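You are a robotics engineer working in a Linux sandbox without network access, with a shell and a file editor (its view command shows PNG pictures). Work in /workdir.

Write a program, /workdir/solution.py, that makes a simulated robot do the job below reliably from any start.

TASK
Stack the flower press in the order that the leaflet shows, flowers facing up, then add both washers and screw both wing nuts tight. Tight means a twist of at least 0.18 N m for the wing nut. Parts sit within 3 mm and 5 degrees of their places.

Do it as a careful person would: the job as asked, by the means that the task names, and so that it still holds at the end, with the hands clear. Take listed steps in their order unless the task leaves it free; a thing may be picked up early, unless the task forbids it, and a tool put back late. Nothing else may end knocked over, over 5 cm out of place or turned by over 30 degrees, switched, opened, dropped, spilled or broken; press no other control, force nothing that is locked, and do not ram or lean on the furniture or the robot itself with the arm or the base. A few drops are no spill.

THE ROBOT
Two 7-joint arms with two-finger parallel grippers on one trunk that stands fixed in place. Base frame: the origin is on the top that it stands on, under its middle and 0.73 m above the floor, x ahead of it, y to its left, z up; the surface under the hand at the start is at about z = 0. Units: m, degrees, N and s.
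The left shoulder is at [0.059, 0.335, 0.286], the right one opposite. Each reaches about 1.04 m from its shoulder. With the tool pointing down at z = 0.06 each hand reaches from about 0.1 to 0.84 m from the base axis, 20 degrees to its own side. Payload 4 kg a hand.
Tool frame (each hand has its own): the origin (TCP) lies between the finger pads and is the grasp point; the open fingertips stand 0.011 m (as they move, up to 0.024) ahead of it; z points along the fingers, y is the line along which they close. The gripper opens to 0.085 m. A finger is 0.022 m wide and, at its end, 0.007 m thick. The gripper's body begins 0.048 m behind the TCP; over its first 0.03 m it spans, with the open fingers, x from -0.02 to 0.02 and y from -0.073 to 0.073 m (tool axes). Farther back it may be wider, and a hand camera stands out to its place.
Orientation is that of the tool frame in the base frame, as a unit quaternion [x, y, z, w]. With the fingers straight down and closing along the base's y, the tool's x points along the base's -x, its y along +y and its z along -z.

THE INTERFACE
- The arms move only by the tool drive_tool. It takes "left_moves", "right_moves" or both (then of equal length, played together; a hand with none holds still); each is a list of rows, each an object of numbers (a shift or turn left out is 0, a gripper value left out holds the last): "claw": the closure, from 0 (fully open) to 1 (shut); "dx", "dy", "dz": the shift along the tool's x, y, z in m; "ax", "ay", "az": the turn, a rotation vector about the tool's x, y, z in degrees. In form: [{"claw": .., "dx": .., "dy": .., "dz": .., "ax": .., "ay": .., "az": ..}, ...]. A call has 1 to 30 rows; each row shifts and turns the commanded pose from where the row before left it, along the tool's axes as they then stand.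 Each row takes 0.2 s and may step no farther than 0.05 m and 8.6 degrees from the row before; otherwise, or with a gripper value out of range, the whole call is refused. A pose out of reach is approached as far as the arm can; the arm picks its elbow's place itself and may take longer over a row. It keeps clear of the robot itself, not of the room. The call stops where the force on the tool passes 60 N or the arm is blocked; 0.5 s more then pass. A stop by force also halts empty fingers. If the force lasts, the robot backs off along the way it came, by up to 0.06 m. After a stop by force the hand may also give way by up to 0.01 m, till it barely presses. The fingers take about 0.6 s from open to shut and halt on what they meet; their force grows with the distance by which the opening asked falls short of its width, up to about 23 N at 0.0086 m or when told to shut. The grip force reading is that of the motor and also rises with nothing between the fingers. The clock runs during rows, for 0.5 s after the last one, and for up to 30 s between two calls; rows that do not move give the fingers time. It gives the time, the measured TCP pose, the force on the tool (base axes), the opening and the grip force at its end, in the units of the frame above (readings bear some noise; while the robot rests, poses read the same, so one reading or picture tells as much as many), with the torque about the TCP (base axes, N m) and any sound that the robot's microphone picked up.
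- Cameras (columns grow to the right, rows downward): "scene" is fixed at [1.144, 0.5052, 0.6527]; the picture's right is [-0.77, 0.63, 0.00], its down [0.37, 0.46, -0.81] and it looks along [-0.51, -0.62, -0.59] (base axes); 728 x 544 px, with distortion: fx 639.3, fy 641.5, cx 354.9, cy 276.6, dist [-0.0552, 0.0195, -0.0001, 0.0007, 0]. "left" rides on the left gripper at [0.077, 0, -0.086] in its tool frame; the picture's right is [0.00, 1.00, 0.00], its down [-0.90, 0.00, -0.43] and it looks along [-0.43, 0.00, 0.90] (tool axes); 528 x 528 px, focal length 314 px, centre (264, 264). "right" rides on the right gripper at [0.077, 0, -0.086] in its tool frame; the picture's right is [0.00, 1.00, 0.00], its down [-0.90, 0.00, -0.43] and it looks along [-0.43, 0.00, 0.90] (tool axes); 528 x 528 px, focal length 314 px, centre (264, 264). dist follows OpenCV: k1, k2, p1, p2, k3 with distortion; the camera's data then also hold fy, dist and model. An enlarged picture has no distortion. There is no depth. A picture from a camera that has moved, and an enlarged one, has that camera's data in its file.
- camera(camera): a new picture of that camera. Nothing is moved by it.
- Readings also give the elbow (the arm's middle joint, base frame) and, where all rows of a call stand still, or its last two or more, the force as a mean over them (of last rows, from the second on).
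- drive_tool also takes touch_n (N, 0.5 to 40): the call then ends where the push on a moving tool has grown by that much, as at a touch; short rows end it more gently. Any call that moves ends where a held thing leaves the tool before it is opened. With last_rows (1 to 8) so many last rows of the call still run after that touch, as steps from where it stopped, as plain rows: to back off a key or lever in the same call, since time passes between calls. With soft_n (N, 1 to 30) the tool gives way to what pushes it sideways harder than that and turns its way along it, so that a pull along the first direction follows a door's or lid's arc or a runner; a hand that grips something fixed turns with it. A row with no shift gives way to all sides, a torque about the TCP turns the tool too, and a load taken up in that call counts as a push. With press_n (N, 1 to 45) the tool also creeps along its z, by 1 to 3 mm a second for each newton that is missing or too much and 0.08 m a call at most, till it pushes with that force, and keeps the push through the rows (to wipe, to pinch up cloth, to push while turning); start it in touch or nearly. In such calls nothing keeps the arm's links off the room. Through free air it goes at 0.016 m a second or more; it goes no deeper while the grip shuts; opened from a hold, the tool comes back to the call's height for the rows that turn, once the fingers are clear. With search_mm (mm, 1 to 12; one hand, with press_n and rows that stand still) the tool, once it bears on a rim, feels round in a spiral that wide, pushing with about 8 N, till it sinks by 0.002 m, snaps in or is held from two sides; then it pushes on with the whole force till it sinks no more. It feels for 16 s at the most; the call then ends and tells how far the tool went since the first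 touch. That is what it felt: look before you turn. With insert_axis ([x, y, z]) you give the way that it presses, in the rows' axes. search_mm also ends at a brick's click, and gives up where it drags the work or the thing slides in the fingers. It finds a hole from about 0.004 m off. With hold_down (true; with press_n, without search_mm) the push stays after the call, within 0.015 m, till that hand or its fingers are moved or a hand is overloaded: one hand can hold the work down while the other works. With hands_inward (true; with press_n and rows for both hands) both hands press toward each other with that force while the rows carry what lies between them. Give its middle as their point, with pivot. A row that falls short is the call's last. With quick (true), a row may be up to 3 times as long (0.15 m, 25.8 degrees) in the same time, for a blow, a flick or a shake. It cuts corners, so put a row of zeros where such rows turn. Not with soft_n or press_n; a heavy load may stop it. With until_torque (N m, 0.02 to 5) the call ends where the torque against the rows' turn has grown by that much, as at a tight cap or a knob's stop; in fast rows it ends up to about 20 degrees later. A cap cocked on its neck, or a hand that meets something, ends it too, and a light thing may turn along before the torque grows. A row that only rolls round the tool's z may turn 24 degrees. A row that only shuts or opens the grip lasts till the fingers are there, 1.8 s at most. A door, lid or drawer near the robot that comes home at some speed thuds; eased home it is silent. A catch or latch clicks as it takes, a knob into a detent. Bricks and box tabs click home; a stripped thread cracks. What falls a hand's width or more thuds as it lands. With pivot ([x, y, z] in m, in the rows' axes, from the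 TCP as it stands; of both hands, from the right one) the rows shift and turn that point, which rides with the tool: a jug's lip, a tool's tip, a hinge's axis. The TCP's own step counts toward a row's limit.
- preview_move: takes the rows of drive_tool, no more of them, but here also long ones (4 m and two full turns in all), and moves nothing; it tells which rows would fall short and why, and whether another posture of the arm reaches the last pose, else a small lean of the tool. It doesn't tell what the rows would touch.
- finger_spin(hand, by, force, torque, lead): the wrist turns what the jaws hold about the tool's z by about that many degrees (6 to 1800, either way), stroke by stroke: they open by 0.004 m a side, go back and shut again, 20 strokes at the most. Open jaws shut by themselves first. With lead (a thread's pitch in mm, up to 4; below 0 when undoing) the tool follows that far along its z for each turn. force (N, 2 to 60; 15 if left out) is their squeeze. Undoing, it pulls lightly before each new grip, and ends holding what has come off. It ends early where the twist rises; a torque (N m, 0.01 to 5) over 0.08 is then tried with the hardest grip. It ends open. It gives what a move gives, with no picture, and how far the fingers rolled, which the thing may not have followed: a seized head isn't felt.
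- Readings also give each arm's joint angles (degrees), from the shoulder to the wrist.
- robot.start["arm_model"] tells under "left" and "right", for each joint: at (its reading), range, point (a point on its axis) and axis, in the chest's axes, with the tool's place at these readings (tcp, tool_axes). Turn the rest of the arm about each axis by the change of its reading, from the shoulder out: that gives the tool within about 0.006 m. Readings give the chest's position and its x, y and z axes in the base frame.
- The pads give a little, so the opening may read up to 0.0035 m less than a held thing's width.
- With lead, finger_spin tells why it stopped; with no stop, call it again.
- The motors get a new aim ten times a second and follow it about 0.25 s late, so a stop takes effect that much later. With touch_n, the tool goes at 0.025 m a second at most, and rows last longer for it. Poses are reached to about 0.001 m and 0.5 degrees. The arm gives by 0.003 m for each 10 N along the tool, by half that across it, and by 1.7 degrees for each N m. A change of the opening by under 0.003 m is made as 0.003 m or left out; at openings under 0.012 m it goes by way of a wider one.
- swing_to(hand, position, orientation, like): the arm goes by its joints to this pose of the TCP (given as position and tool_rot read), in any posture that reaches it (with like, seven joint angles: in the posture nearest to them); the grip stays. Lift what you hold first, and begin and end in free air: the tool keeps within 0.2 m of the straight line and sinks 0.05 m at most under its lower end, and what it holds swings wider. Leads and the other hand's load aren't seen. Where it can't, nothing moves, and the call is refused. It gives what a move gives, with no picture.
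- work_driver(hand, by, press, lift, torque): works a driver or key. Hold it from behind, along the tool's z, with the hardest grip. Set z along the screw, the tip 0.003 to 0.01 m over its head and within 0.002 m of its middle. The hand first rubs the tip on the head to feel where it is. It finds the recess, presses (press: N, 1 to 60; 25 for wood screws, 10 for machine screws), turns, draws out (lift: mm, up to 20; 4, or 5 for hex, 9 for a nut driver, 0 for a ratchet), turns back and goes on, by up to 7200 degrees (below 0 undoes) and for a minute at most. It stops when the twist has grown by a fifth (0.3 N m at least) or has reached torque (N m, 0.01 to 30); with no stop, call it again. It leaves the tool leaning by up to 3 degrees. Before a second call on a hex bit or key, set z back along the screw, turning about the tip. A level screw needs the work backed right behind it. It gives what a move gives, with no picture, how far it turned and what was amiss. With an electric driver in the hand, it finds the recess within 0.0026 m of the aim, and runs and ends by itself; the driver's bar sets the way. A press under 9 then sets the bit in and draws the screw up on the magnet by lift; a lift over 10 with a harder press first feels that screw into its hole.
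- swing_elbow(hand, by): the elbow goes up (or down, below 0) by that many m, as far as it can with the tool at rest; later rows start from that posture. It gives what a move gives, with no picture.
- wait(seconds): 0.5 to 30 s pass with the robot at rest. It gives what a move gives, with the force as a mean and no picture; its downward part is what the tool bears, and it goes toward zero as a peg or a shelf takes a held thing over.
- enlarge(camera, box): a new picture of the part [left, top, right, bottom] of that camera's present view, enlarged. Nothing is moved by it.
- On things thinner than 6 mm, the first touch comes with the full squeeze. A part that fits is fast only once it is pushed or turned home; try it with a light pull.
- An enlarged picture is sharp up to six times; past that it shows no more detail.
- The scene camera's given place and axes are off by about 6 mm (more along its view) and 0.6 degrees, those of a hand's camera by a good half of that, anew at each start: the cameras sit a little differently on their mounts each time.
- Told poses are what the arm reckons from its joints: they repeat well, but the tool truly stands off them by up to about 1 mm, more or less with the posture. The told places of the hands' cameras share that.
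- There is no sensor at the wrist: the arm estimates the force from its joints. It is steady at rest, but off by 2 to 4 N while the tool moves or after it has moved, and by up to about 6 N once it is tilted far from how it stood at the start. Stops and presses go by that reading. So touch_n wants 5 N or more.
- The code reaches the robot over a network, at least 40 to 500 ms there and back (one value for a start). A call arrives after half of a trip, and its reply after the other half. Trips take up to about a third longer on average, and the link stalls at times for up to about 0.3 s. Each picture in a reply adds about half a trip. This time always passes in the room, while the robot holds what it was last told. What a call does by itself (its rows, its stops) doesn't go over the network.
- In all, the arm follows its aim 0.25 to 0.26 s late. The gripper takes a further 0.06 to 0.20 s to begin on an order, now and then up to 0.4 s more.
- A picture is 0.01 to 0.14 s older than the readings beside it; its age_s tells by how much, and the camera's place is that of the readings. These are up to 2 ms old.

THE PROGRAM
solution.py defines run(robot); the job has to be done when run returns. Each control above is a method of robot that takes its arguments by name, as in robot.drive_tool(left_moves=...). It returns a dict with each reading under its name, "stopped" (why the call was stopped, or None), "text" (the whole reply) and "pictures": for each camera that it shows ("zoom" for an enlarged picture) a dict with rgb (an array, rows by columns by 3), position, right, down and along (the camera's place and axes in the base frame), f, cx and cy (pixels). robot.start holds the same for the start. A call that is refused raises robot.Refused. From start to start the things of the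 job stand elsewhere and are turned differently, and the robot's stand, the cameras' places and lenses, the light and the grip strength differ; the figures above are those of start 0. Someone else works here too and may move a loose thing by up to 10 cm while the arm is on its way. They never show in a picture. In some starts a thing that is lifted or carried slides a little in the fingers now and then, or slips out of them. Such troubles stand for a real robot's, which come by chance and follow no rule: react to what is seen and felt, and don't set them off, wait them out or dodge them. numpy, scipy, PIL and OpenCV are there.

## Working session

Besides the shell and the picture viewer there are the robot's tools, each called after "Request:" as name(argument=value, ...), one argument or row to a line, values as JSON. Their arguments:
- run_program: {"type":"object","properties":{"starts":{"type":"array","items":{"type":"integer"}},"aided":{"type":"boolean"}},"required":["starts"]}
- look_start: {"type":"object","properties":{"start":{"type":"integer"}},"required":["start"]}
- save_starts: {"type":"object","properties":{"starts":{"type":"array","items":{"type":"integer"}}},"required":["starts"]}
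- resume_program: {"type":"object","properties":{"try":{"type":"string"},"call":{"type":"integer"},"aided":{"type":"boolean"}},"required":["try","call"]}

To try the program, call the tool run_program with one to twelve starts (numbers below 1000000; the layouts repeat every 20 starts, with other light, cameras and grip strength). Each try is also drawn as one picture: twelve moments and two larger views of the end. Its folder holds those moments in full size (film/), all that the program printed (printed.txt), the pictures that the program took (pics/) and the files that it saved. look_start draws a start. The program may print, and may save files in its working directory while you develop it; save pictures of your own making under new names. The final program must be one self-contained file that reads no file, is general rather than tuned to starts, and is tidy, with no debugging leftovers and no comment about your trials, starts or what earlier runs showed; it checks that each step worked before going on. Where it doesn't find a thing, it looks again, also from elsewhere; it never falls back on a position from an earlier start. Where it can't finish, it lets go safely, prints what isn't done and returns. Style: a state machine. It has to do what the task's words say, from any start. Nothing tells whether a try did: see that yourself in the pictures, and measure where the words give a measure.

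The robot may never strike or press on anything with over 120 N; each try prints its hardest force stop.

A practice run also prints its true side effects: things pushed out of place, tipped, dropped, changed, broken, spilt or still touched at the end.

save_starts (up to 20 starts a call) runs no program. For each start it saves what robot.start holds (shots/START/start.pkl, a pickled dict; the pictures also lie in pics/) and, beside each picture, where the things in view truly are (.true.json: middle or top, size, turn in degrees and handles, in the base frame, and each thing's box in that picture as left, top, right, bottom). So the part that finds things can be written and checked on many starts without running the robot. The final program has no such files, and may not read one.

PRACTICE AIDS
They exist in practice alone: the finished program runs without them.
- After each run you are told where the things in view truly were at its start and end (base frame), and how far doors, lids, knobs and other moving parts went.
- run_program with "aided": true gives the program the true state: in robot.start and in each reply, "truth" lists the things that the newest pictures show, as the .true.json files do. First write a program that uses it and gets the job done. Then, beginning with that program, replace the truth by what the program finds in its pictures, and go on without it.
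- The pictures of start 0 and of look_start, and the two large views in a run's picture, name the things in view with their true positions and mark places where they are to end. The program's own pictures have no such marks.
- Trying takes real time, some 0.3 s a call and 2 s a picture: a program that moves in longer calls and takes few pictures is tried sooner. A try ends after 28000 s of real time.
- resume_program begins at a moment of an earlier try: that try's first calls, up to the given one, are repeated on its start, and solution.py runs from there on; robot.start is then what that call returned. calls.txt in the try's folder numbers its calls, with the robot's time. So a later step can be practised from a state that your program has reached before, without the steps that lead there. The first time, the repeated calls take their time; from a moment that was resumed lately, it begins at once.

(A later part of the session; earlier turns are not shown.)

```bash
cd /workdir && cat dev/p2*.py
```

```text
# ---------------------------------------------------------------- vision

class View:
    """A picture with the camera that took it. `mount` corrects the camera's told place."""

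    def __init__(self, picture, mount=None):
        axes = np.column_stack([picture["right"], picture["down"], picture["along"]])
        self.told = rigid(Rotation.from_matrix(axes).as_matrix(), picture["position"])
        self.mount = np.eye(4) if mount is None else mount
        self.focal = np.array([picture["f"], picture.get("fy", picture["f"])], float)
        self.centre = np.array([picture["cx"], picture["cy"]], float)
        self.dist = picture.get("dist")
        self.rgb = cv2.GaussianBlur(np.asarray(picture["rgb"], np.float32), (0, 0), 0.7)
        self.size = np.array(self.rgb.shape[1::-1])
        self.clear = np.ones(self.rgb.shape[:2], np.float32)
        self.tool = None

    @property
    def frame(self):
        return self.told @ self.mount

    def project(self, points):
        local = apply(invert(self.frame), points)
        flat = local[..., :2] / np.maximum(local[..., 2:], 1e-3)
        if self.dist is not None:
            r2 = np.minimum((flat ** 2).sum(-1, keepdims=True), 1.0)
            flat = flat * (1 + self.dist[0] * r2 + self.dist[1] * r2 ** 2)
        return flat * self.focal + self.centre

    def pixels_per_metre(self, point):
        return self.focal[0] / max(apply(invert(self.frame), point)[2], 0.02)

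    def at_level(self, point, z):
        """The place at another height that lies on the same line of sight as a point."""
        eye = self.frame[:3, 3]
        return eye + (point - eye) * (eye[2] - z) / (eye[2] - point[2])

    def settle(self, frame, z, tolerance):
        """One picture tells little of distance: a fitted frame that is near an expected height is put at it."""
        return rigid(frame[:3, :3], self.at_level(frame[:3, 3], z)) if abs(frame[2, 3] - z) < tolerance else frame

    def without(self, *bodies):
        """The same picture, but searches leave out what lies behind the convex bodies with these corners."""
        view = copy.copy(self)
        view.clear = self.clear.copy()
        for corners in bodies:
            outline = np.clip(self.project(corners), -2e4, 2e4).astype(np.int32)
            cv2.fillConvexPoly(view.clear, cv2.convexHull(outline), 0.0)
        return view

    def sample(self, pixels):
        """Colours at a 2-D array of pixel places, and whether each place is in clear view."""
        places = np.clip(pixels - 0.5, -1e4, 1e4).astype(np.float32)
        colours = cv2.remap(self.rgb, places, None, cv2.INTER_LINEAR, borderMode=cv2.BORDER_REPLICATE)
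        return colours, cv2.remap(self.clear, places, None, cv2.INTER_LINEAR) > 0.99

    def sees(self, points):
        return self.sample(self.project(np.atleast_2d(points))[None])[1][0]


class Patch:
    """A picture redrawn to scale on a rectangle in the xy plane of a frame."""

    def __init__(self, view, frame, size, pitch):
        self.frame, self.pitch = frame, pitch
        counts = [int(round(s / pitch / 2)) for s in size]
        self.x, self.y = np.meshgrid(*[np.arange(-n, n + 1) * pitch for n in counts])
        self.points = apply(frame, np.stack([self.x, self.y, 0 * self.x], -1))
        self.rgb, self.seen = view.sample(view.project(self.points))

    def colour(self, where=True):
        chosen = self.seen & where
        return np.median(self.rgb[chosen], axis=0) if chosen.any() else np.zeros(3)


def log_colour(rgb):
    return np.log(rgb + 12.0)


def shifted(image, dx, dy):
    """The image as seen from a place dx, dy pixels farther on."""
    return cv2.warpAffine(image, np.float32([[1, 0, -dx], [0, 1, -dy]]), image.shape[1::-1])


def best_peaks(score, floor, spacing, most):
    """Rows and columns of the highest separate peaks of a score map."""
    score = score.copy()
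    for _ in range(most):
        row, column = np.unravel_index(np.argmax(score), score.shape)
        if score[row, column] < floor:
            return
        yield row, column
        cv2.circle(score, (int(column), int(row)), int(spacing), -1e9, -1)


def find_rectangle(patch, feature, size, contrast):
    """The rectangle of this size inside which the feature stands out most: (score, centre, yaw)."""
    rows, columns = patch.seen.shape
    side = int(np.hypot(rows, columns)) + 2
    length, width = size[0] / patch.pitch, size[1] / patch.pitch
    layers = np.dstack([feature(patch.rgb), patch.seen]).astype(np.float32)
    best = np.full((rows, columns), -1.0, np.float32)
    best_angle = np.zeros((rows, columns))
    for angle in np.arange(0.0, 180.0, 2.0):
        turn = cv2.getRotationMatrix2D(((columns - 1) / 2, (rows - 1) / 2), angle, 1.0)
        turn[:, 2] += (side - columns) / 2, (side - rows) / 2
        turned = cv2.warpAffine(layers, turn, (side, side))
        sides = []
        for dx, dy, span, offset in ((0, 1, (int(length), 1), width / 2), (1, 0, (1, int(width)), length / 2)):
            ahead, behind = shifted(turned, 2 * dx, 2 * dy), shifted(turned, -2 * dx, -2 * dy)
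            rise = (ahead[..., 0] - behind[..., 0]) * (ahead[..., 1] * behind[..., 1] > 0.99)
            rise = cv2.blur(np.clip(rise / contrast, -1, 1), span)
            sides += [shifted(rise, -offset * dx, -offset * dy), -shifted(rise, offset * dx, offset * dy)]
        score = 0.3 * (sides[0] + sides[1]) + 0.2 * (sides[2] + sides[3])
        score = cv2.warpAffine(score, turn, (columns, rows), flags=cv2.INTER_LINEAR | cv2.WARP_INVERSE_MAP)
        best_angle[score > best] = angle
        best = np.maximum(best, score)
    peak = np.unravel_index(best.argmax(), best.shape)
    return float(best[peak]), patch.points[peak], bearing(patch.frame[:3, 0]) + best_angle[peak]


def edge_directions(patch):
    """Cosine and sine of twice each edge's direction, highest on the crest of clear edges."""
    light = log_colour(patch.rgb)
    gx, gy = (cv2.Sobel(light, cv2.CV_32F, *order, scale=0.125) for order in ((1, 0), (0, 1)))
    xx, xy, yy = (gx * gx).sum(-1), (gx * gy).sum(-1), (gy * gy).sum(-1)
    seen = cv2.erode(patch.seen.astype(np.float32), np.ones((3, 3)))
    weight = seen / (0.6 * (xx + yy) + cv2.GaussianBlur(xx + yy, (0, 0), 3.5) + 0.008 ** 2)
    return (xx - yy) * weight, 2 * xy * weight


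def cast_flat(points, eye):
    """Where points appear in the xy plane when seen from the eye."""
    return (eye + (points - eye) * (eye[2] / (eye[2] - points[..., 2:])))[..., :2]


def outline_scores(view, outline, frame, size, pitch, yaws=(0.0,)):
    """Slide an outline over a region of the frame's xy plane; scores are about 1 where edges bear it out.

    Gives the region's patch and, for each place in it, the best score and the yaw that gave it.
    """
    eye = apply(invert(frame), view.frame[:3, 3])
    half = int(np.linalg.norm(cast_flat(outline[0], eye), axis=1).max() / pitch) + 2
    patch = Patch(view, frame, np.add(size, 2 * half * pitch), pitch)
    fields = edge_directions(patch)
    best, best_yaw = np.zeros((2, *patch.seen.shape), np.float32)
    for yaw in yaws:
        flat, ahead = (cast_flat(apply(level_frame(0 * UP, yaw), points), eye) / pitch
                       for points in (outline[0], outline[0] + 1e-4 * outline[2]))
        tx, ty = unit(ahead - flat).T
        score = 0.0
        for field, weights in zip(fields, (ty * ty - tx * tx, -2 * tx * ty)):
            kernel = np.zeros((2 * half + 1, 2 * half + 1), np.float32)
            for corner in itertools.product((0, 1), repeat=2):
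                cells = np.floor(flat).astype(int) + corner
                np.add.at(kernel, tuple((cells + half).T[::-1]), weights * np.prod(1 - np.abs(flat - cells), axis=1))
            score = score + cv2.filter2D(field, -1, kernel / len(flat))
        best_yaw[score > best] = yaw + bearing(frame[:3, 0])
        best = np.maximum(best, score)
    return patch, best * (np.abs(patch.x) <= size[0] / 2) * (np.abs(patch.y) <= size[1] / 2), best_yaw


def seek(view, outline, guess, radius, pitch):
    """The place, level with a guess and near it, where an outline fits best, and its score."""
    patch, score, _ = outline_scores(view, outline, level_frame(guess, 0.0), (2 * radius, 2 * radius), pitch)
    peak = np.unravel_index(score.argmax(), score.shape)
    near = np.hypot(patch.x - patch.x[peak], patch.y - patch.y[peak]) < 4 * pitch
    crest = np.maximum(score - 0.7 * score[peak], 1e-9) * near
    return (patch.points * crest[..., None]).sum((0, 1)) / crest.sum(), float(score[peak])


def match_edges(view, points, normals, reach, feature=None):
    """Look along each outline normal for the edge.

    With a feature, the edge is its steepest outward fall; without, the innermost strong
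    change of colour. Gives the edge pixels, the normals in the picture and which were found.
    """
    pixels = view.project(points)
    tangents = unit(view.project(points + 1e-4 * normals[1]) - pixels)
    across = tangents[:, ::-1] * [1, -1]
    outward = view.project(points + 1e-4 * normals[0]) - pixels
    across *= np.where((across * outward).sum(-1, keepdims=True) < 0, -1, 1)
    scale = view.pixels_per_metre(points.mean(0))
    span = int(max(reach * scale, 2.0) * 2) + 2
    steps = np.arange(-span, span + 1) / 2
    line = pixels[:, None] + steps[None, :, None] * across[:, None]
    looks = [view.sample(line + side * tangents[:, None]) for side in (-1.5, 0.0, 1.5)]
    colours = np.mean([look[0] for look in looks], axis=0)
    if feature is None:
        strength = np.linalg.norm(colours[:, 2:] - colours[:, :-2], axis=-1) / (colours.mean((1, 2))[:, None] + 20)
    else:
        values = feature(colours)
        strength = values[:, :-2] - values[:, 2:]
    inner = strength[:, 1:-1]
    crest = (inner >= strength[:, :-2]) & (inner > strength[:, 2:]) & (inner > 0.035)
    crest &= inner >= (0.45 if feature is None else 0.999) * (inner * crest).max(1, keepdims=True)
    index = crest.argmax(1) + 1
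    before, here, after = (strength[np.arange(len(points)), index + k] for k in (-1, 0, 1))
    offset = steps[index + 1] + 0.25 * (after - before) / np.maximum(2 * here - before - after, 1e-6)
    seen = looks[1][1].all(1)
    return pixels + offset[:, None] * across, across, crest.any(1) & seen, seen


def fit_outline(views, outline, frame, spread, reaches, feature=None):
    """Move a frame until the outline that rides on it lies on the edges in the pictures.

    `outline` is (points, outward normals, tangents) in the frame; `spread` says how far the
    frame may be off along and about its own axes. Gives the frame and its support: the share
    of the outline in sight that edges bear out, or 0 if too little of it is in sight.
    """
    points, directions = outline[0], np.array(outline[1:])
    spread, step = np.asarray(spread, float), np.zeros(6)

    def misses(scaled, matches):
        placed = apply(frame @ nudge(scaled * spread), points)
        return [((view.project(placed) - edge) * across).sum(-1)
                for view, (edge, across, _, _) in zip(views, matches)]

    for reach in reaches:
        now = frame @ nudge(step * spread)
        matches = [match_edges(view, apply(now, points), directions @ now[:3, :3].T, reach, feature)
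                   for view in views]
        slack = [max(0.5, reach * view.pixels_per_metre(now[:3, 3]) / 5) for view in views]

        def residuals(scaled):
            parts = [(miss / s)[match[2]] for miss, s, match in zip(misses(scaled, matches), slack, matches)]
            errors = np.concatenate(parts)
            return np.concatenate([np.sign(errors) * np.sqrt(np.log1p(errors ** 2)), scaled])

        step = least_squares(residuals, step, max_nfev=15).x
    borne = [match[2] & (np.abs(miss) < 2.5 * s) for miss, s, match in zip(misses(step, matches), slack, matches)]
    seen = np.any([match[3] for match in matches], axis=0)
    frame = frame @ nudge(step * spread)
    show(views, points, frame, np.where(seen, np.any(borne, axis=0), np.nan))
    return frame, float(np.any(borne, axis=0)[seen].mean()) if seen.mean() > 0.35 else 0.0


def rectangle_outline(size, hole_places=()):
    """Edge of a rectangle about the origin, and the rims of the holes in it."""
    x, y = size[0] / 2, size[1] / 2
    pairs = [((t * x, s * y, 0), (0, s, 0)) for s in (1, -1) for t in np.linspace(-0.96, 0.96, 36)]
    pairs += [((s * x, t * y, 0), (s, 0, 0)) for s in (1, -1) for t in np.linspace(-0.9, 0.9, 16)]
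    pairs += [(p + (place, 0, 0), -n) for place in hole_places for p, n in zip(*ring(HOLE_RADIUS, 20))]
    points, normals = np.array(pairs, float).transpose(1, 0, 2)
    return points, normals, np.cross(UP, normals)


def ring_outline(radius, bore=None):
    """Outline of a flat disc, or of a ring if it has a bore."""
    points, normals = ring(radius, 60)
    if bore:
        rim, outward = ring(bore, 30)
        points, normals = np.vstack([points, rim]), np.vstack([normals, -outward])
    return points, normals, np.cross(UP, normals)
```

```bash
cd /workdir && cat dev/p3*.py
```

```text
# ---------------------------------------------------------------- the board and the leaflet

def blueness(rgb):
    return log_colour(rgb) @ np.float32([0.0, -1.0, 1.0])


def whiteness(rgb):
    return log_colour(rgb).min(-1)


def find_board(view):
    """Frame of the blue board, x along it and y toward the robot."""
    patch = Patch(view, level_frame((0.5, 0.0, BOARD_Z), 0.0), (1.1, 1.4), 0.005)
    score, middle, yaw = find_rectangle(patch, blueness, BOARD_SIZE, 0.12)
    if score < 0.4:
        raise Setback("the board is not in sight")
    return level_frame(middle, yaw if heading(yaw + 90) @ middle < 0 else yaw + 180)


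def board_margin(board, points):
    """How far inside the board's edge points lie, as seen from above."""
    return (np.divide(BOARD_SIZE, 2) - np.abs(apply(invert(board), points)[..., :2])).min(-1)


def board_colour_in(view, board):
    """The board's colour in a picture; the colours of the parts are judged against it."""
    patch = Patch(view, board, np.subtract(BOARD_SIZE, 0.04), 0.004)
    if patch.seen.sum() < 50:
        raise Setback("the board is not in sight")
    tone = log_colour(patch.rgb) @ np.float32([0.87, -0.13, -0.73])
    return patch.colour(tone < np.percentile(tone[patch.seen], 35))


class Ground:
    """Where the board is bare, as far as a picture shows it."""

    PITCH = 0.0015

    def __init__(self, view, board):
        self.board = board
        patch = Patch(view, board, BOARD_SIZE, self.PITCH)
        red, _, blue = np.moveaxis(log_colour(patch.rgb) - log_colour(board_colour_in(view, board)), -1, 0)
        taken = np.uint8(patch.seen & (board_margin(board, patch.points) > 0.01) & (red - blue > 0.3))
        taken = cv2.morphologyEx(taken, cv2.MORPH_OPEN, np.ones((2, 2), np.uint8))
        self.distance = cv2.distanceTransform(1 - taken, cv2.DIST_L2, 5) * self.PITCH

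    def clearance(self, points):
        """Level distance from each point to the nearest thing on the board."""
        cells = apply(invert(self.board), points)[..., 1::-1] / self.PITCH + np.array(self.distance.shape) // 2
        cells = np.clip(cells.round().astype(int), 0, np.array(self.distance.shape) - 1)
        return self.distance[cells[..., 0], cells[..., 1]]


def leaflet_sheet(leaflet):
    """Frame in the middle of the printed sheet, from the frame at the middle of its foot."""
    return leaflet @ nudge([0, 0, 0, LEAFLET_SLOPE, 0, 0]) @ level_frame((0, LEAFLET_SIZE[1] / 2, 0), 0.0)


def fit_leaflet(view, leaflet, spread, reaches):
    sheet = leaflet_sheet(np.eye(4))
    points, normals, tangents = rectangle_outline(LEAFLET_SIZE)
    outline = apply(sheet, points), normals @ sheet[:3, :3].T, tangents @ sheet[:3, :3].T
    return fit_outline([view], outline, leaflet, spread, reaches, whiteness)


def find_leaflet(view, board):
    """Frame of the leaflet, which stands along the edge of the board that is nearer to the robot."""
    fits = []
    for distance in (0.01, 0.05):
        foot = board @ level_frame((0, BOARD_SIZE[1] / 2 + distance, -BOARD_Z), 0.0)
        patch = Patch(view, leaflet_sheet(foot), (0.9, 0.45), 0.004)
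        _, centre, _ = find_rectangle(patch, whiteness, LEAFLET_SIZE, 0.25)
        guess = translated(foot, view.at_level(centre, patch.frame[2, 3]) - patch.frame[:3, 3])
        fits.append(fit_leaflet(view, guess, (0.04, 0.04, 0.01, 0.01, 0.01, 0.08), (0.03, 0.02, 0.01, 0.005)))
    frame, support = max(fits, key=lambda fit: fit[1])
    if support < 0.6:
        raise Setback("the leaflet is not in sight")
    return frame


def flower_in(patch, paper, least):
    """The flower that a patch shows on paper of this colour, and its pixels; None if they are too few."""
    red, green, blue = np.moveaxis(log_colour(patch.rgb) - log_colour(paper), -1, 0)
    tints = {"fern": (green - red > 0.07) & (green - blue > 0.12),
             "poppy": (red - green > 0.45) & (np.abs(green - blue) < 0.5 * (red - green)),
             "marigold": (green - blue > 0.45) & (red > green) & (red - green < 0.45 * (green - blue)),
             "lavender": (blue - green > 0.18) & (red > green)}
    shares = {kind: (tint & patch.seen).mean() * (0.3 if kind == "fern" else 1.0) for kind, tint in tints.items()}
    kind = max(shares, key=shares.get)
    return (kind, tints[kind] & patch.seen) if shares[kind] >= least else (None, None)


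def leaflet_cell(step):
    """Middle of a step's picture on the sheet; the steps are counted from 0."""
    row, column = divmod(step, 5)
    return np.array([(column - 2) * LEAFLET_CELL[0], LEAFLET_TOP_ROW - row * LEAFLET_CELL[1], 0.0])


def leaflet_rules():
    """Outline of the lines between the leaflet's steps, where no drawing comes near them."""
    x, y = np.divide(LEAFLET_CELL, 2) - 0.0007
    pairs = [(leaflet_cell(step) + (t, -y, 0), (0, -1, 0)) for step in range(10) for t in np.linspace(-0.012, 0.004, 6)]
    pairs += [(leaflet_cell(step) + (x, t, 0), (1, 0, 0)) for step in range(10) if step % 5 < 4 for t in (0.017, 0.019, 0.021)]
    points, normals = np.array(pairs, float).transpose(1, 0, 2)
    return points, normals, np.cross(UP, normals)


def read_order(view, leaflet):
    """The parts that the leaflet's steps lay on the base, from the first to the last."""
    leaflet, _ = fit_leaflet(view, leaflet, (0.01, 0.01, 0.01, 0.01, 0.01, 0.03), (0.008, 0.004, 0.002))
    ruled, support = fit_outline([view], leaflet_rules(), leaflet_sheet(leaflet), (0.005, 0.005, 0.002, 0.01, 0.01, 0.01),
                                 (0.007, 0.004, 0.002), whiteness)
    sheet = ruled if support > 0.75 else leaflet_sheet(leaflet)
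    order, redness = [], []
    for step in range(1, len(KIT) + 1):
        cell = sheet @ level_frame(leaflet_cell(step), 0.0)
        paper = Patch(view, cell @ level_frame((-0.008, 0.027, 0.0), 0.0), (0.02, 0.012), 0.001).colour()
        part = Patch(view, cell @ level_frame((0.0, 0.0003 * step - 0.0012, 0.0), -12.0), (0.052, 0.011), 0.0005)
        red, green, blue = log_colour(part.colour(np.abs(part.x) > 0.02)) - log_colour(paper)
        on_paper = red - blue < 0.35
        order.append(flower_in(part, paper, 0.03)[0] if on_paper else "spacer")
        redness.append(0.0 if on_paper else red - green)
    order[int(np.argmax(redness))] = "lid"
    if Counter(order) != Counter(KIT):
        raise Setback("the leaflet cannot be read from here")
    return order


# ---------------------------------------------------------------- the plates

PLATE_EDGE = rectangle_outline(PLATE_SIZE)
PLATE_EDGE_AND_HOLES = rectangle_outline(PLATE_SIZE, (HOLE_X, -HOLE_X))
MATERIAL = {"base": "wood", "lid": "wood", "spacer": "card", **dict.fromkeys(FLOWERS, "paper")}


@dataclass(eq=False)
class Part:
    """A loose part as it was last seen.

    The frame of a plate or washer lies in its top face, a plate's with x toward the head of its
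    print. `under` is the kind of plate that lies on it.
    """
    kind: str
    frame: np.ndarray
    score: float = 1.0
    under: str = None
    view: View = None

    @property
    def centre(self):
        return nut_middle(self.frame) if self.kind == "nut" else self.frame[:3, 3]

    @property
    def yaw(self):
        return bearing(self.frame[:3, 0])

    def corners(self, margin=0.0):
        """Points whose hull holds the part with a margin."""
        if self.kind == "nut":
            points = np.vstack(nut_bodies())
        elif self.kind == "washer":
            points = np.vstack([ring(WASHER_RADIUS, 16, z)[0] for z in (0.0, -WASHER_THICKNESS)])
        else:
            points = box_corners(*np.outer(PLATE_SIZE, (0.5, -0.5)), (0.0, -THICKNESS[self.kind]))
        return apply(self.frame, points + margin * np.sign(points - points.mean(0)))

    def overlap(self, other, margin=0.0):
        """What share of a plate's area two plates have in common as seen from above, and its middle."""
        x, y = np.add(PLATE_SIZE, margin) / 2
        corners = [apply(p.frame, [(x, y, 0), (-x, y, 0), (-x, -y, 0), (x, -y, 0)])[:, :2] for p in (self, other)]
        area, common = cv2.intersectConvexConvex(*[np.float32(c * 1000) for c in corners])
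        if area <= 0:
            return 0.0, None
        return area / 1e6 / np.prod(PLATE_SIZE), at_height(common.reshape(-1, 2).mean(0) / 1000, self.centre[2])

    def is_same(self, other):
        """Whether two sightings of plates have too much in common to be of two plates."""
        return self.overlap(other)[0] > (0.45 if MATERIAL[self.kind] == MATERIAL[other.kind] else 0.8)


def material_of(colour, board_colour):
    red, green, blue = log_colour(colour) - log_colour(board_colour)
    if red < 0.1 or red - blue < 0.1:
        return None
    return "wood" if red - green > 0.425 else "card" if green - blue > 0.27 else "paper"


def name_plate(view, frame, board_colour):
    """Tell from its colours which part lies in a frame (None if none), and by how much to turn the frame to its head."""
    whole, middle = (Patch(view, frame, (length, 0.048), 0.001) for length in (0.152, 0.112))
    margin = whole.seen & ((np.abs(whole.y) > 0.019) | (np.abs(whole.x) > 0.056))
    ground = whole.colour(margin)
    material = material_of(ground, board_colour)
    if material is None or middle.seen.mean() < 0.7:
        return None, 0.0
    if (np.linalg.norm(log_colour(whole.rgb[margin]) - log_colour(ground), axis=-1) < 0.25).mean() < 0.55:
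        return None, 0.0
    if material == "paper":
        kind, printed = flower_in(middle, ground, 0.02)
    else:
        red = log_colour(middle.rgb)[..., 0]
        printed = middle.seen & (np.abs(middle.y) < 0.016) & (red < np.minimum(red[3:7].mean(0), red[-7:-3].mean(0)) - 0.17)
        kind = "spacer" if material == "card" else "lid" if printed.mean() > 0.08 else "base"
    if kind in (None, "spacer", "base"):
        return kind, 0.0
    along = middle.x[printed]
    lead = ((along - along.mean()) ** 3).mean() if kind in ("fern", "lid") else np.median(along)
    return kind, 0.0 if lead > 0 else 180.0


def find_plates(view, frame, size, board_colour):
    """The plates that lie about in a frame's xy plane within a region of it, the clearest first."""
    patch, score, yaws = outline_scores(view, PLATE_EDGE, frame, size, 0.002, np.arange(0.0, 180.0, 2.0))
    plates = []
    for peak in best_peaks(score, 0.55, 0.02 / patch.pitch, 40):
        kind, turn = name_plate(view, level_frame(patch.points[peak], yaws[peak]), board_colour)
        if kind is None:
            continue
        plate = Part(kind, level_frame(patch.points[peak], yaws[peak] + turn), float(score[peak]))
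        if not any(plate.is_same(other) for other in plates):
            plates.append(plate)
    return plates


def fit_plate(view, frame, spread, close_ups=()):
    frame, _ = fit_outline([view], PLATE_EDGE, frame, spread, (0.007, 0.004, 0.002))
    return fit_outline([view, *close_ups], PLATE_EDGE_AND_HOLES, frame, spread, (0.002, 0.001))


def find_held_plate(view, frame, spread):
    """The frame of a plate that may have slid in the fingers."""
    slides = [(0, 0, 0), (0.01, 0, 0), (-0.01, 0, 0), (0, 0, -0.005), (0.02, 0, 0), (-0.02, 0, 0)]
    guesses = [frame @ nudge([*slide, 0, 0, 0]) for slide in slides] + [frame @ nudge([0, 0, 0, 0, dip, 0]) for dip in (0.2, -0.2)]
    return max((fit_plate(view, guess, spread) for guess in guesses), key=lambda fit: fit[1])[0]


def measure_plates(view, spot, size, levels, board):
    """The plates that lie around a spot at about these heights, each in the place that its edges give."""
    board_colour, fits, plates = board_colour_in(view, board), [], []
    for z in levels:
        for plate in find_plates(view, level_frame(at_height(spot, z), 0.0), (size, size), board_colour):
            frame, support = fit_plate(view, plate.frame, (0.01, 0.01, 0.015, 0.08, 0.1, 0.05))
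            kind, turn = name_plate(view, frame, board_colour)
            if kind is not None and support > 0.62:
                fits.append(Part(kind, frame @ level_frame(0 * UP, turn), support + plate.score))
    for plate in sorted(fits, key=lambda fit: -fit.score):
        if not any(plate.is_same(other) for other in plates):
            plates.append(plate)
    for pair in itertools.combinations(plates, 2):
        common, middle = pair[0].overlap(pair[1], 0.002)
        if common > 0:
            there = material_of(Patch(view, level_frame(middle, 0.0), (0.012, 0.012), 0.001).colour(), board_colour)
            lower, upper = sorted(pair, key=lambda p: (common > 0.1 and MATERIAL[p.kind] == there, p.centre[2]))
            lower.under = upper.kind
    return plates


# ---------------------------------------------------------------- bolts and washers

def bolt_outline(toward_eye):
    """A bolt's flat top, the far side of its chamfer and the upper end of its shank."""
    level = unit(at_height(toward_eye, 0.0))
    rim, outward = ring(BOLT_RADIUS, 90, -BOLT_CHAMFER)
    far = outward @ level < 0
    sideways = np.repeat([np.cross(UP, level), np.cross(level, UP)], 16, axis=0)
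    flanks = BOLT_RADIUS * sideways - np.outer(BOLT_CHAMFER + np.tile(np.linspace(0, 0.005, 16), 2), UP)
    parts = [ring_outline(BOLT_FLAT_RADIUS), (rim[far], outward[far], np.cross(UP, outward[far])),
             (flanks, sideways, [UP] * len(flanks))]
    return tuple(np.vstack(part) for part in zip(*parts))


def find_bolt(view, guess, radius):
    """The middle of a bolt's top near a guess, or None."""
    guess = at_height(guess, BOLT_TOP_Z)
    place, score = seek(view, bolt_outline(view.frame[:3, 3] - guess), guess, radius, 0.00012)
    return place if score > 0.48 else None


def bolt_top(press, end):
    return at_height(apply(press, (end * HOLE_X, 0, 0)), BOLT_TOP_Z)


def press_between(tops):
    """Frame of the press, on the board, from its two bolt tops."""
    return level_frame(at_height((tops[0] + tops[1]) / 2, BOARD_Z), bearing(tops[0] - tops[1]))


def fit_mount(sightings, press):
    """Where a hand's camera really sits, from sightings (view, end, pixel) of the bolt tops.

    Gives the correction to its told place, the frame of the press and the worst miss left.
    """
    spread = np.array(3 * [0.0035] + 3 * [np.radians(0.35)])

    def press_at(numbers):
        return press @ level_frame((numbers[6] / 1000, numbers[7] / 1000, 0.0), numbers[8])

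    def misses(numbers):
        errors = []
        for view, end, pixel in sightings:
            view.mount, top = nudge(numbers[:6] * spread), bolt_top(press_at(numbers), end)
            errors += list((view.project(top) - pixel) / view.pixels_per_metre(top))
        return np.array(errors)

    numbers = least_squares(lambda n: np.concatenate([misses(n) / 0.0003, n[:6]]), np.zeros(9)).x
    return nudge(numbers[:6] * spread), press_at(numbers), np.abs(misses(numbers)).max()


WASHER_OUTLINE = ring_outline(WASHER_RADIUS, WASHER_BORE)


def find_washers(view, frame, size, pitch=0.0007):
    """What looks like a washer in a region of a frame's xy plane."""
    patch, score, _ = outline_scores(view, WASHER_OUTLINE, frame, size, pitch)
    return [Part("washer", level_frame(patch.points[peak], 0.0), float(score[peak]))
            for peak in best_peaks(score, 0.5, 0.015 / pitch, 4)]


def fit_washer(view, frame, spread):
    return fit_outline([view], WASHER_OUTLINE, frame, (*spread, 1e-4), (0.003, 0.0015, 0.0007))


# ---------------------------------------------------------------- wing nuts

def brassiness(rgb):
    red, green, blue = np.moveaxis(log_colour(rgb), -1, 0)
    return np.minimum(2 * green - red - blue, red - blue)


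def nut_bodies():
    """Corners of the hub and the two wings. The nut's z is its axis, from the hub's foot up; x runs along the wings."""
    hub = np.vstack([ring(HUB_RADIUS, 32, z)[0] for z in (0.0, HUB_HEIGHT)])
    return [hub] + [np.array([(side * x, y, z) for x, z in WING_OUTLINE for y in (-0.0014, 0.0014)]) for side in (1, -1)]


def nut_outline(frame, eye):
    """A wing nut's silhouette in its own frame, as seen from the eye."""
    eye = apply(invert(frame), eye)
    across = np.linalg.svd(eye[None])[2][1:].T

    def flat(points):
        return ((points - eye) @ across / ((points - eye) @ -unit(eye))[..., None] * 1000).astype(np.float32)

    bodies = nut_bodies()
    hulls = [body[cv2.convexHull(flat(body), returnPoints=False)[:, 0]] for body in bodies]
    samples = []
    for hull in hulls:
        others = [flat(other) for other in hulls if other is not hull]
        for a, b in zip(hull, np.roll(hull, -1, axis=0)):
            normal = unit(np.cross(b - a, a - eye))
            normal *= np.sign(normal @ (a - hull.mean(0)))
            count = int(np.ceil(np.linalg.norm(np.cross(b - a, unit(eye))) / 0.0012))
            for point in a + np.outer((np.arange(count) + 0.5) / count, b - a):
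                if all(cv2.pointPolygonTest(other, flat(point + 0.0003 * normal).tolist(), False) < 0 for other in others):
                    samples.append((point, normal, unit(b - a)))
    return tuple(np.array(samples).transpose(1, 0, 2))


def fit_nut(view, frame, spread):
    support = 0.0
    for reach in (0.003, 0.0015, 0.0008):
        frame, support = fit_outline([view], nut_outline(frame, view.frame[:3, 3]), frame, spread, [reach], brassiness)
    return frame, support


def nut_middle(nut):
    return apply(nut, HUB_HEIGHT * UP)


# A loose nut stands on its hub, lies on its side, or leans on its hub and wings.
NUT_STANDING = np.eye(4)
NUT_LYING = rigid([[0, 0, 1], [1, 0, 0], [0, 1, 0]], (-HUB_HEIGHT, 0, HUB_RADIUS))
NUT_ON_WINGS = translated(nudge([0, 0, 0, 0, np.radians(29), 0]) @ NUT_LYING, 0.0013 * UP)
NUT_RESTS = (NUT_STANDING, NUT_LYING, NUT_ON_WINGS)


def brass_in(patch):
    return (np.clip((brassiness(patch.rgb) - 0.25) / 0.25, 0, 1) * patch.seen).astype(np.float32)


def match_nut(view, place, rest, pitch):
    """The best (overlap, frame) of a nut that rests in a given way near a place, by brass and its glare."""
    half = int(0.04 / pitch)
    patch = Patch(view, level_frame(place, 0.0), (0.12, 0.12), pitch)
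    brass, eye, matches = brass_in(patch), view.frame[:3, 3] - place, []
    glare = np.float32(patch.rgb[..., :2].min(-1) > 225) * patch.seen * (1 - brass)
    for yaw in range(0, 180 if rest is NUT_STANDING else 360, 8):
        nut = level_frame(0 * UP, yaw) @ rest
        shape = np.zeros((2 * half + 1, 2 * half + 1), np.float32)
        for body in nut_bodies():
            corners = (cast_flat(apply(nut, body), eye) / pitch + half) * 16
            cv2.fillConvexPoly(shape, cv2.convexHull(corners.astype(np.int32)), 1.0, shift=4)
        around = cv2.dilate(shape, np.ones((17, 17)))
        common, covered = (cv2.filter2D(brass, -1, kernel) for kernel in (shape, around))
        shining = np.minimum(cv2.filter2D(glare, -1, shape), 1.5 * common)
        overlap = (common + shining) / (shape.sum() + covered - common) * (np.hypot(patch.x, patch.y) < 0.02)
        best = np.unravel_index(overlap.argmax(), overlap.shape)
        matches.append((float(overlap[best]), translated(nut, patch.points[best])))
    return max(matches, key=lambda match: match[0])


def find_nuts(view, frame, size, pitch=0.0008):
    """What looks like a wing nut on a region of a frame's xy plane."""
    patch = Patch(view, frame, size, pitch)
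    blobs = best_peaks(cv2.GaussianBlur(brass_in(patch), (0, 0), 0.008 / pitch), 0.06, 0.03 / pitch, 6)
    nuts = []
    for peak in blobs:
        overlap, nut = max((match_nut(view, patch.points[peak], rest, pitch) for rest in NUT_RESTS), key=lambda match: match[0])
        if overlap > 0.3 and all(gap(nut_middle(nut), other.centre) > 0.012 for other in nuts):
            nuts.append(Part("nut", nut, overlap))
    return nuts


def measure_nut(view, place):
    """The frame of the loose nut that rests near a place, from a close picture, and its support."""
    fits = []
    for rest in NUT_RESTS:
        overlap, nut = match_nut(view, place, rest, 0.0006)
        if rest is NUT_STANDING:
            guesses, spread = [nut], (0.003, 0.003, 0.001, 0.02, 0.02, 0.15)
        else:
            guesses = [nut @ level_frame(0 * UP, roll) for roll in (0, 18, -18)]
            spread = (0.003, 0.001, 0.003, 0.05, 0.15, 0.1)
        for guess in guesses:
            frame, support = fit_nut(view, guess, spread)
            frame = view.settle(frame, nut[2, 3], 0.004 if rest is NUT_STANDING else 0.0)
            fits.append((support + 0.5 * overlap, frame, support))
    return max(fits, key=lambda fit: fit[0])[1:]


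def find_held_nut(view, in_hand):
    """The frame of a nut that may have slid or tipped between the fingers, and its support."""
    middle = translated(np.eye(4), HUB_HEIGHT / 2 * UP)
    slides = [(0, 0, 0), (0.003, 0, 0), (-0.003, 0, 0), (0, 0, -0.003)]
    guesses = [nudge([*slide, 0, 0, 0]) for slide in slides] + [middle @ nudge([0, 0, 0, 0, dip, 0]) @ invert(middle) for dip in (0.25, -0.25)]
    fits = [fit_nut(view, view.tool @ in_hand @ guess, (0.002, 0.001, 0.002, 0.02, 0.1, 0.1)) for guess in guesses]
    return max(fits, key=lambda fit: fit[1])


def find_nut_on_bolt(view, top, seat):
    """The frame of the nut that sits on a bolt, or None. The bolt's top, seen in its bore, tells how high it sits."""
    fits = []
    for z in np.linspace(seat, BOLT_TOP_Z - 0.002, 3):
        overlap, nut = match_nut(view, at_height(top, z), NUT_STANDING, 0.0006)
        for place in (nut[:3, 3], at_height(top, z)) if overlap > 0.3 else ():
            frame, support = fit_nut(view, rigid(nut[:3, :3], place), (0.0015, 0.0015, 0.003, 0.01, 0.01, 0.15))
            fits.append((support - 10 * gap(frame[:3, 3], top), frame))
    merit, frame = max(fits, key=lambda fit: fit[0], default=(0.0, None))
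    if merit < 0.5 or frame[2, 3] < seat - 0.004:
        return None
    flat, score = seek(view, ring_outline(BOLT_FLAT_RADIUS), at_height(frame[:3, 3], BOLT_TOP_Z), 0.002, 0.0001)
    sight = nut_middle(frame) - view.frame[:3, 3]
    if score > 0.55 and gap(sight, 0 * UP) > 0.02:
        frame = translated(frame, sight * ((flat - nut_middle(frame))[:2] @ sight[:2]) / (sight[:2] @ sight[:2]))
    return frame
```

```bash
cd /workdir && cat dev/p4*.py
```

```text
# ---------------------------------------------------------------- the arms
#
# A pose is (x, y, z, azimuth, lean). The fingers always close along a level line. The
# azimuth is the side on which the hand's camera stands; a positive lean tips the fingers
# toward that side, which brings the camera on top.

CARRY_Z = 0.116
HIGH_Z = 0.37
FULL_OPENING = 0.085
ARM_REACH = 0.716
JOINT_MARGIN = np.array([10, 10, 10, 6, 10, 6, 14])
ELBOW_SWIVEL = 15.0
LINK_RADIUS = 0.062
ARM_STIFFNESS = np.array([5000.0, 5000.0, 1650.0])


def hand_spheres(opening):
    """Spheres (x, y, z, radius) in the tool frame: two for the fingertips, then hand, camera and wrist."""
    pairs = [(0, opening / 2 + 0.003, 0.010, 0.012), (0, 0.012 + 0.39 * opening, -0.035, 0.020),
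             (0, 0.041 + 0.13 * opening, -0.065, 0.022), (0.06, 0.028, -0.14, 0.030)]
    single = [(0, 0, -0.105, 0.043), (0, 0, -0.15, 0.045), (0, 0, -0.2, 0.045), (0, 0, -0.25, 0.046),
              (0, 0, -0.31, 0.052), (-0.035, 0, -0.092, 0.024), (0.08, 0, -0.095, 0.024)]
    return np.array([(x, side * y, z, r) for x, y, z, r in pairs for side in (1, -1)] + single)


def tool_axes(azimuth, lean):
    side, a = heading(np.asarray(azimuth, float)), np.radians(np.asarray(lean, float))[..., None]
    x, z = side * np.cos(a) + UP * np.sin(a), side * np.sin(a) - UP * np.cos(a)
    return np.stack([x, np.cross(z, x), z], axis=-1)


def tool_frame(pose):
    return rigid(tool_axes(pose[3], pose[4]), pose[:3])


def pose_of(frame):
    azimuth = bearing(np.cross(UP, frame[:3, 1]))
    return np.array([*frame[:3, 3], azimuth, np.degrees(np.arctan2(frame[:3, 2] @ heading(azimuth), -frame[2, 2]))])


def pose_with(point_in_tool, place, azimuth, lean=0.0):
    """The pose that brings a point of the tool frame to a place."""
    return np.array([*(place - tool_axes(azimuth, lean) @ point_in_tool), azimuth, lean])


def moved(pose, shift):
    return pose + np.array([*shift, 0.0, 0.0])


def raised(pose, z):
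    return moved(pose, UP * (z - pose[2]))


def between(waypoints, stride=0.047, turn=8.3):
    """Poses at even steps along straight lines through the waypoints."""
    poses = [waypoints[0]]
    for a, b in zip(waypoints, waypoints[1:]):
        count = np.ceil(max(np.linalg.norm((b - a)[:3]) / stride, np.linalg.norm((b - a)[3:]) / turn, 1))
        poses += list(np.linspace(a, b, int(count) + 1)[1:])
    return np.array(poses)


@dataclass
class Load:
    """A part in a hand: the part as it lay, and its frame in the tool frame."""
    part: Part
    frame: np.ndarray


class Room:
    """What the arms have to keep clear of."""

    def __init__(self):
        self.board = self.leaflet = self.press = None
        self.stack_top = BOARD_Z + THICKNESS["base"]
        self.post_radius, self.post_top = BOLT_RADIUS, BOLT_TOP_Z

    def on_press(self, z, turn=0.0):
        """A level frame over the middle of the press."""
        return self.press @ level_frame(UP * (z - BOARD_Z), turn)

    def press_bodies(self):
        """Corners of the stack and of the two bolts with what sits on them."""
        stack = box_corners(*np.outer(PLATE_SIZE, (0.5, -0.5)), (BOARD_Z, self.stack_top))
        post = np.vstack([ring(self.post_radius, 12, z)[0] for z in (self.stack_top, self.post_top)])
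        return [apply(self.on_press(0.0), body) for body in (stack, post + (HOLE_X, 0, 0), post - (HOLE_X, 0, 0))]

    def floor_under(self, point):
        """Height of the stack, the board or the table, whichever is next below a point."""
        if self.press is not None and point[2] > self.stack_top and self.to_press(at_height(point, BOARD_Z)) == 0:
            return self.stack_top
        return BOARD_Z if board_margin(self.board, point) > 0 else 0.001

    def to_press(self, points):
        x, y, z = np.moveaxis(np.abs(apply(invert(self.on_press(0.0)), points)), -1, 0)
        stack = np.maximum([x - PLATE_SIZE[0] / 2, y - PLATE_SIZE[1] / 2, z - self.stack_top], 0.0)
        post = np.maximum([np.hypot(x - HOLE_X, y) - self.post_radius, z - self.post_top], 0.0)
        return np.minimum(np.linalg.norm(stack, axis=0), np.linalg.norm(post, axis=0))

    def to_leaflet(self, points):
        if self.leaflet is None:
            return np.ones(points.shape[:-1])
        x, y, z = np.moveaxis(apply(invert(self.leaflet), points), -1, 0)
        face, top = z * np.cos(LEAFLET_SLOPE) - y * np.sin(LEAFLET_SLOPE), LEAFLET_SIZE[1] * np.sin(LEAFLET_SLOPE)
        return np.max([face, z - top, np.abs(x) - LEAFLET_SIZE[0] / 2, y - 0.2], axis=0)

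    def to_work(self, points):
        """Distance to the board with its parts, the press, and whatever lies beyond the board's ends."""
        floor = np.full(points.shape[:-1], RAIL_Z + 0.004)
        if self.board is not None:
            along = np.abs(apply(invert(self.board), points)[..., 0])
            floor += np.clip(2 * (along - BOARD_SIZE[0] / 2), 0.0, 0.1)
        above = points[..., 2] - floor
        return above if self.press is None else np.minimum(above, self.to_press(points))


class Arm:
    """One arm with its gripper and camera."""

    def __init__(self, robot, side, room):
        self.robot, self.side, self.room = robot, side, room
        self.reading = robot.start
        self.outward = 1.0 if side == "left" else -1.0
        model, chest = robot.start["arm_model"][side], np.array(robot.start["chest position"])
        self.shoulder, elbow, wrist = np.array(model["point"])[[1, 3, 5]] + chest
        tcp, axes = model["tcp"] + chest, np.array(model["tool_axes"]).T
        self.lengths = np.linalg.norm([elbow - self.shoulder, wrist - elbow, tcp - wrist], axis=1)
        self.limits = np.array(model["range"], float)
        self.aim = self.frame
        self.lens = View(robot.start["pictures"][side])
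        self.camera_in_tool = invert(rigid(axes, self.frame[:3, 3])) @ self.lens.told
        self.mount = self.load = None
        self.parked = False

    # -- readings

    def read(self, name):
        return self.reading[f"{self.side}_{name}"]

    @property
    def frame(self):
        return rigid(Rotation.from_quat(self.read("tool_rot")).as_matrix(), self.read("position"))

    @property
    def pose(self):
        return pose_of(self.frame)

    @property
    def opening(self):
        return self.read("gripper_width")

    # -- reach

    def _joint_angles(self, elbow, wrist, axes):
        """The turn about each joint's axis, from the axis before it to the one after it."""
        upper, fore, hand = unit(elbow - self.shoulder), unit(wrist - elbow), axes[..., 2]
        up = np.broadcast_to(UP, upper.shape)
        chain = np.stack([np.broadcast_to(heading(0.0), upper.shape), up, unit(np.cross(up, upper)), upper,
                          unit(np.cross(upper, fore)), fore, unit(np.cross(fore, hand)), hand, axes[..., 0]], axis=-2)
        before, axis, after = chain[..., :-2, :], chain[..., 1:-1, :], chain[..., 2:, :]
        turns = np.degrees(np.arctan2((np.cross(before, after) * axis).sum(-1), (before * after).sum(-1)))
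        out = self.outward
        return wrap(turns * [-out, 1, out, 1, out, 1, out] + [90 * out, 0, 0, 0, 0, 0, -90 * out])

    def posture(self, poses, swivel=ELBOW_SWIVEL):
        """Joint angles, elbow and wrist for poses, with the elbow swung outward by `swivel`."""
        axes = tool_axes(poses[..., 3], poses[..., 4])
        wrist = poses[..., :3] - self.lengths[2] * axes[..., 2]
        span = np.linalg.norm(wrist - self.shoulder, axis=-1, keepdims=True)
        line = (wrist - self.shoulder) / span
        ahead = (self.lengths[0] ** 2 - self.lengths[1] ** 2 + span ** 2) / (2 * span)
        top = unit(UP - line[..., 2:] * line)
        sideways = top * np.cos(np.radians(swivel)) + self.outward * np.cross(top, line) * np.sin(np.radians(swivel))
        elbow = self.shoulder + ahead * line + np.sqrt(np.maximum(self.lengths[0] ** 2 - ahead ** 2, 1e-6)) * sideways
        return self._joint_angles(elbow, wrist, axes), elbow, wrist

    def body(self, poses, opening):
        """Spheres around the hand and the links for each pose: their centres and their radii."""
        _, elbow, wrist = self.posture(poses)
        spheres = hand_spheres(opening)
        hand = poses[:, None, :3] + np.einsum("nij,kj->nki", tool_axes(poses[:, 3], poses[:, 4]), spheres[:, :3])
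        links = np.stack([a + t * (b - a) for a, b in ((self.shoulder, elbow), (elbow, wrist))
                          for t in np.linspace(0.25, 1, 6)], axis=1)
        return np.concatenate([hand, links], axis=1), np.concatenate([spheres[:, 3], np.full(links.shape[1], LINK_RADIUS)])

    def ease(self, poses, opening=FULL_OPENING):
        """How comfortably the arm takes each pose: below 0 it cannot, from 1 on it has room to spare."""
        poses = np.atleast_2d(poses)
        joints, elbow, wrist = self.posture(poses)
        forward = (unit(elbow - self.shoulder) * unit((wrist - self.shoulder) * (1, 1, 0))).sum(-1)
        slack = np.minimum(joints - self.limits[:, 0], self.limits[:, 1] - joints) - JOINT_MARGIN
        centres, radii = self.body(poses, opening)
        return np.min([slack.min(-1) / 20, (np.abs(joints[:, 5]) - 18) / 20, (forward - 0.05) / 0.2,
                       (ARM_REACH - np.linalg.norm(wrist - self.shoulder, axis=-1)) / 0.03,
                       ((self.room.to_work(centres) - radii)[:, 2:].min(-1) - 0.002) / 0.012,
                       ((self.room.to_leaflet(centres) - radii).min(-1) - 0.004) / 0.025], axis=0)

    def is_twisted(self):
        """Whether the arm has drifted far from the posture that the plans assume."""
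        joints = self.read("joint angles")
        elbow = self.posture(self.pose)[1]
        return joints[1] < 0 or np.abs(joints[:5]).max() > 150 or np.linalg.norm(elbow - self.read("elbow")) > 0.2

    def route(self, start, goal):
        """Waypoints from one raised pose to another that keep within the joints' ranges and well clear of things."""
        least = min(0.0, *self.ease([start, goal])) - 0.15
        turn = wrap(goal[3] - start[3])
        best, best_cost = None, np.inf
        for azimuth in start[3] + np.array([turn, turn - np.copysign(360, turn)]):
            end = np.array([*goal[:3], azimuth, goal[4]])
            ways = [[]]
            for z, share_of_way, share_of_turn in itertools.product((0.2, HIGH_Z), (0.5, 0.2, 0.8, 0, 1), (0.5, 0, 1)):
                via = raised(start + share_of_way * (end - start), z)
                via[3:] = start[3] + share_of_turn * (azimuth - start[3]), 0.0
                inward = at_height(self.shoulder - via[:3], 0.0)
                via = moved(via, unit(inward) * max(np.linalg.norm(inward) - (0.66 if z < HIGH_Z else 0.57), 0))
                ways += [[via], [via, raised(end, max(z, end[2]))], [raised(start, max(z, start[2])), via]]
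            for way in ways:
                poses = between([start, *way, end])
                if len(poses) >= best_cost:
                    continue
                ease = self.ease(poses)
                sweep = (self.room.to_leaflet(poses[:, :3]) - 0.075) / 0.04
                from_ends = np.minimum(np.arange(len(poses)), np.arange(len(poses))[::-1])
                comfort = np.minimum(ease + 0.15 * from_ends * (from_ends < 4), 1.0)
                cost = len(poses) + 10 * (1 - comfort.min()) + 40 * np.maximum(1 - sweep, 0).max()
                if ease.min() >= least and sweep.min() >= min(0.0, sweep[0], sweep[-1]) - 0.1 and cost < best_cost:
                    best, best_cost = [*way, end], cost
        if best is None:
            raise Setback(f"no clear way for the {self.side} arm")
        return best

    # -- motion: rows_* give rows and carry the aim along, play runs them

    def rows_to(self, *waypoints, stride=0.047):
        start = pose_of(self.aim)
        start[3] = waypoints[0][3] + wrap(start[3] - waypoints[0][3])
        rows = []
        for pose in between([start, *waypoints], stride)[1:]:
            step = invert(self.aim) @ tool_frame(pose)
            shift, turn = step[:3, 3].round(4), Rotation.from_matrix(step[:3, :3]).as_rotvec(degrees=True).round(1)
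            rows.append(dict(zip(("dx", "dy", "dz", "ax", "ay", "az"), [*shift.tolist(), *turn.tolist()])))
            self.aim = self.aim @ nudge([*shift, *np.radians(turn)])
        return rows

    def rows_roll(self, angle, step=22.5):
        """A turn about the tool's own axis, clockwise as seen from the wrist."""
        count = max(int(np.ceil(abs(angle) / step - 1e-6)), 1)
        self.aim = self.aim @ level_frame(0 * UP, angle)
        return count * [{"az": float(angle / count)}]

    def rows_advance(self, distance):
        self.aim = self.aim @ level_frame(distance * UP, 0.0)
        return [{"dz": float(distance)}]

    def rows_relax(self):
        """Take any push off the tool."""
        return self.rows_to(np.array([*self.pose[:3], *pose_of(self.aim)[3:]]))

    @staticmethod
    def rows_open(*openings):
        return [{"claw": float(np.clip(1 - opening / FULL_OPENING, 0, 1))} for opening in openings]

    def play(self, rows, **options):
        """Run rows; True if they all ran."""
        for first in range(0, len(rows), 30):
            try:
                self.reading = self.robot.drive_tool(**{f"{self.side}_moves": rows[first:first + 30]}, **options)
            except self.robot.Refused as refusal:
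                self.aim = self.frame
                raise Setback(f"a move was refused: {refusal}") from refusal
            stop = self.reading["stopped"] or ""
            if stop:
                rep(self, 'stop')
                self.aim = self.frame
            if self.load and (self.opening < 0.0015 or "left the tool" in stop):
                kind, self.load = self.load.part.kind, None
                raise Setback(f"the {kind} slipped out of the fingers")
            if stop:
                return False
        return True

    def move(self, pose, stride=0.04, **options):
        """Go straight to a pose nearby; True unless a touch ended the move."""
        self.parked = False
        done = self.play(self.rows_to(pose, stride=stride), **options)
        if np.linalg.norm(self.frame[:3, 3] - self.aim[:3, 3]) > 0.012:
            self.aim = self.frame
            raise Setback(f"the {self.side} arm fell short")
        return done

    def rise(self, z=CARRY_Z):
        pose = pose_of(self.aim)
        if pose[2] < z - 0.004:
            self.move(raised(pose, z))

    def close_in(self, pose, heights=(0.010, 0.004, 0.0)):
        """Come down to a pose in steps, taking out what the joints' friction leaves over; gives the pose aimed at."""
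        trim = np.zeros(5)
        for height in (*heights, 0.0, 0.0):
            goal = moved(pose, height * UP)
            self.move(goal + trim)
            miss = goal - self.pose
            miss[3] = wrap(miss[3])
            if height == 0 and np.linalg.norm(miss[:2]) < 0.00045:
                break
            trim += 0.8 * miss
        return pose_of(self.aim)

    def travel(self, goal, opening=None):
        """Go to a raised pose by a clear way; the fingers may be set to an opening meanwhile."""
        self.rise()
        self.parked = False
        start = pose_of(self.aim)
        rows = self.rows_to(start, *self.route(start, goal))[1:]
        if opening is not None:
            rows = [{**rows[0], **self.rows_open(opening)[0]}, *rows[1:], *(3 - len(rows)) * [{}]]
        self.play(rows)
        miss = invert(tool_frame(goal)) @ self.frame
        note(posture_text(self))
        if np.linalg.norm(miss[:3, 3]) > 0.006 or Rotation.from_matrix(miss[:3, :3]).magnitude() > 0.04:
            note('SHORT', goal, self.pose, self.reading['text'][:700])
            self.aim = self.frame
            raise Setback(f"the {self.side} arm fell short")

    def park(self, swing=False):
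        """Wait high up at the robot's side, in the posture that the plans assume."""
        if self.parked:
            return
        spot = at_height(self.shoulder + 0.43 * heading(42 * self.outward), HIGH_Z)
        poses = np.array([(*spot, azimuth, 0.0) for azimuth in range(0, 360, 10)])
        pose = poses[np.abs(self.posture(poses)[0][:, 6] - np.clip(self.read("joint angles")[6], -80, 80)).argmin()]
        joints = self.posture(pose)[0]
        try:
            self.move(raised(self.pose, HIGH_Z)) if swing else self.travel(pose)
        except Setback:
            if self.pose[2] < HIGH_Z - 0.04:
                raise
        if np.abs(joints - self.read("joint angles")).max() > 45 or gap(self.pose, spot) > 0.02:
            quaternion = Rotation.from_matrix(tool_axes(*pose[3:])).as_quat()
            self.reading = self.robot.swing_to(hand=self.side, position=spot.tolist(), orientation=quaternion.tolist(),
                                               like=joints.tolist())
            self.aim = tool_frame(pose)
        self.parked = True

    def bear_down(self, force):
        """Press straight down with about this force and give way sideways, until rows_relax ends it."""
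        for _ in range(6):
            excess = self.read("ft_force") - force * UP
            if np.abs(excess).max() < 4.0:
                break
            self.play(self.rows_to(moved(pose_of(self.aim), np.clip(excess / ARM_STIFFNESS, -0.007, 0.007))))
            note('bear', (self.aim - self.frame)[:3, 3] * 1000, self.read("ft_force"))

    # -- the fingers

    def grasp(self, part, least, most):
        """Shut the fingers on a part and check its width."""
        self.play(self.rows_open(0.0))
        rep(self, 'grasp')
        if not least < self.opening < most:
            raise Setback(f"the fingers missed the {part.kind}")
        self.load = Load(part, invert(self.frame) @ part.frame)

    def lift(self):
        """Raise the load gently and straight up, higher if it hangs aslant."""
        pose, part = pose_of(self.aim), self.load.part
        dip = max(part.centre[2] - part.corners()[:, 2].min() - 0.015, 0.0)
        self.play(self.rows_to(moved(pose, 0.01 * UP), stride=0.005)
                  + self.rows_to(raised(pose, max(pose[2] + 0.03, CARRY_Z + dip)), stride=0.04))

    def release(self, opening, z):
        """Take any push off, open the fingers and draw back up to a height."""
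        self.load = None
        rows = self.rows_relax() if self.pose[2] > self.aim[2, 3] + 0.002 else []
        self.play(rows + self.rows_open(opening))
        self.rise(z)

    # -- the camera

    def _view(self, picture):
        view = View(picture, self.mount)
        view.tool = view.told @ invert(self.camera_in_tool)
        inner, tip = self.opening / 2, fingertip_reach(self.opening)
        bodies = [box_corners((-0.022, 0.022), (-0.05, 0.05), (-0.07, -0.046))]
        for side in (1, -1):
            bodies.append(box_corners((-0.013, 0.013), side * np.array([inner - 0.0015, inner + 0.012]), (-0.02, tip + 0.002)))
            bodies.append(np.vstack([box_corners((-0.02, 0.02), side * np.array([inner - 0.002, inner + 0.028]), [tip - 0.03]),
                                     box_corners((-0.02, 0.02), side * np.array([min(inner, 0.015), 0.08]), [-0.06])]))
        return view.without(*[apply(view.tool, corners) for corners in bodies])

    def look(self):
        return self._view(self.robot.camera(camera=self.side)["pictures"][self.side])

    def look_closely(self, points, margin):
        """An enlarged picture of the part of the view around these points."""
        self.lens.told = self.frame @ self.camera_in_tool
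        box = box_around(self.lens, points, margin)
        return self._view(self.robot.enlarge(camera=self.side, box=box)["pictures"]["zoom"])


def box_around(view, points, margin):
    points = np.atleast_2d(points)
    pixels = view.project(points)
    low, high = pixels.min(0), pixels.max(0)
    half = (high - low) / 2 + margin * view.pixels_per_metre(points.mean(0))
    half = np.clip((half / view.size).max(), 1 / 12, 0.5) * view.size
    centre = np.clip((low + high) / 2, half, view.size - half)
    return [int(round(n)) for n in (*(centre - half), *(centre + half))]
```

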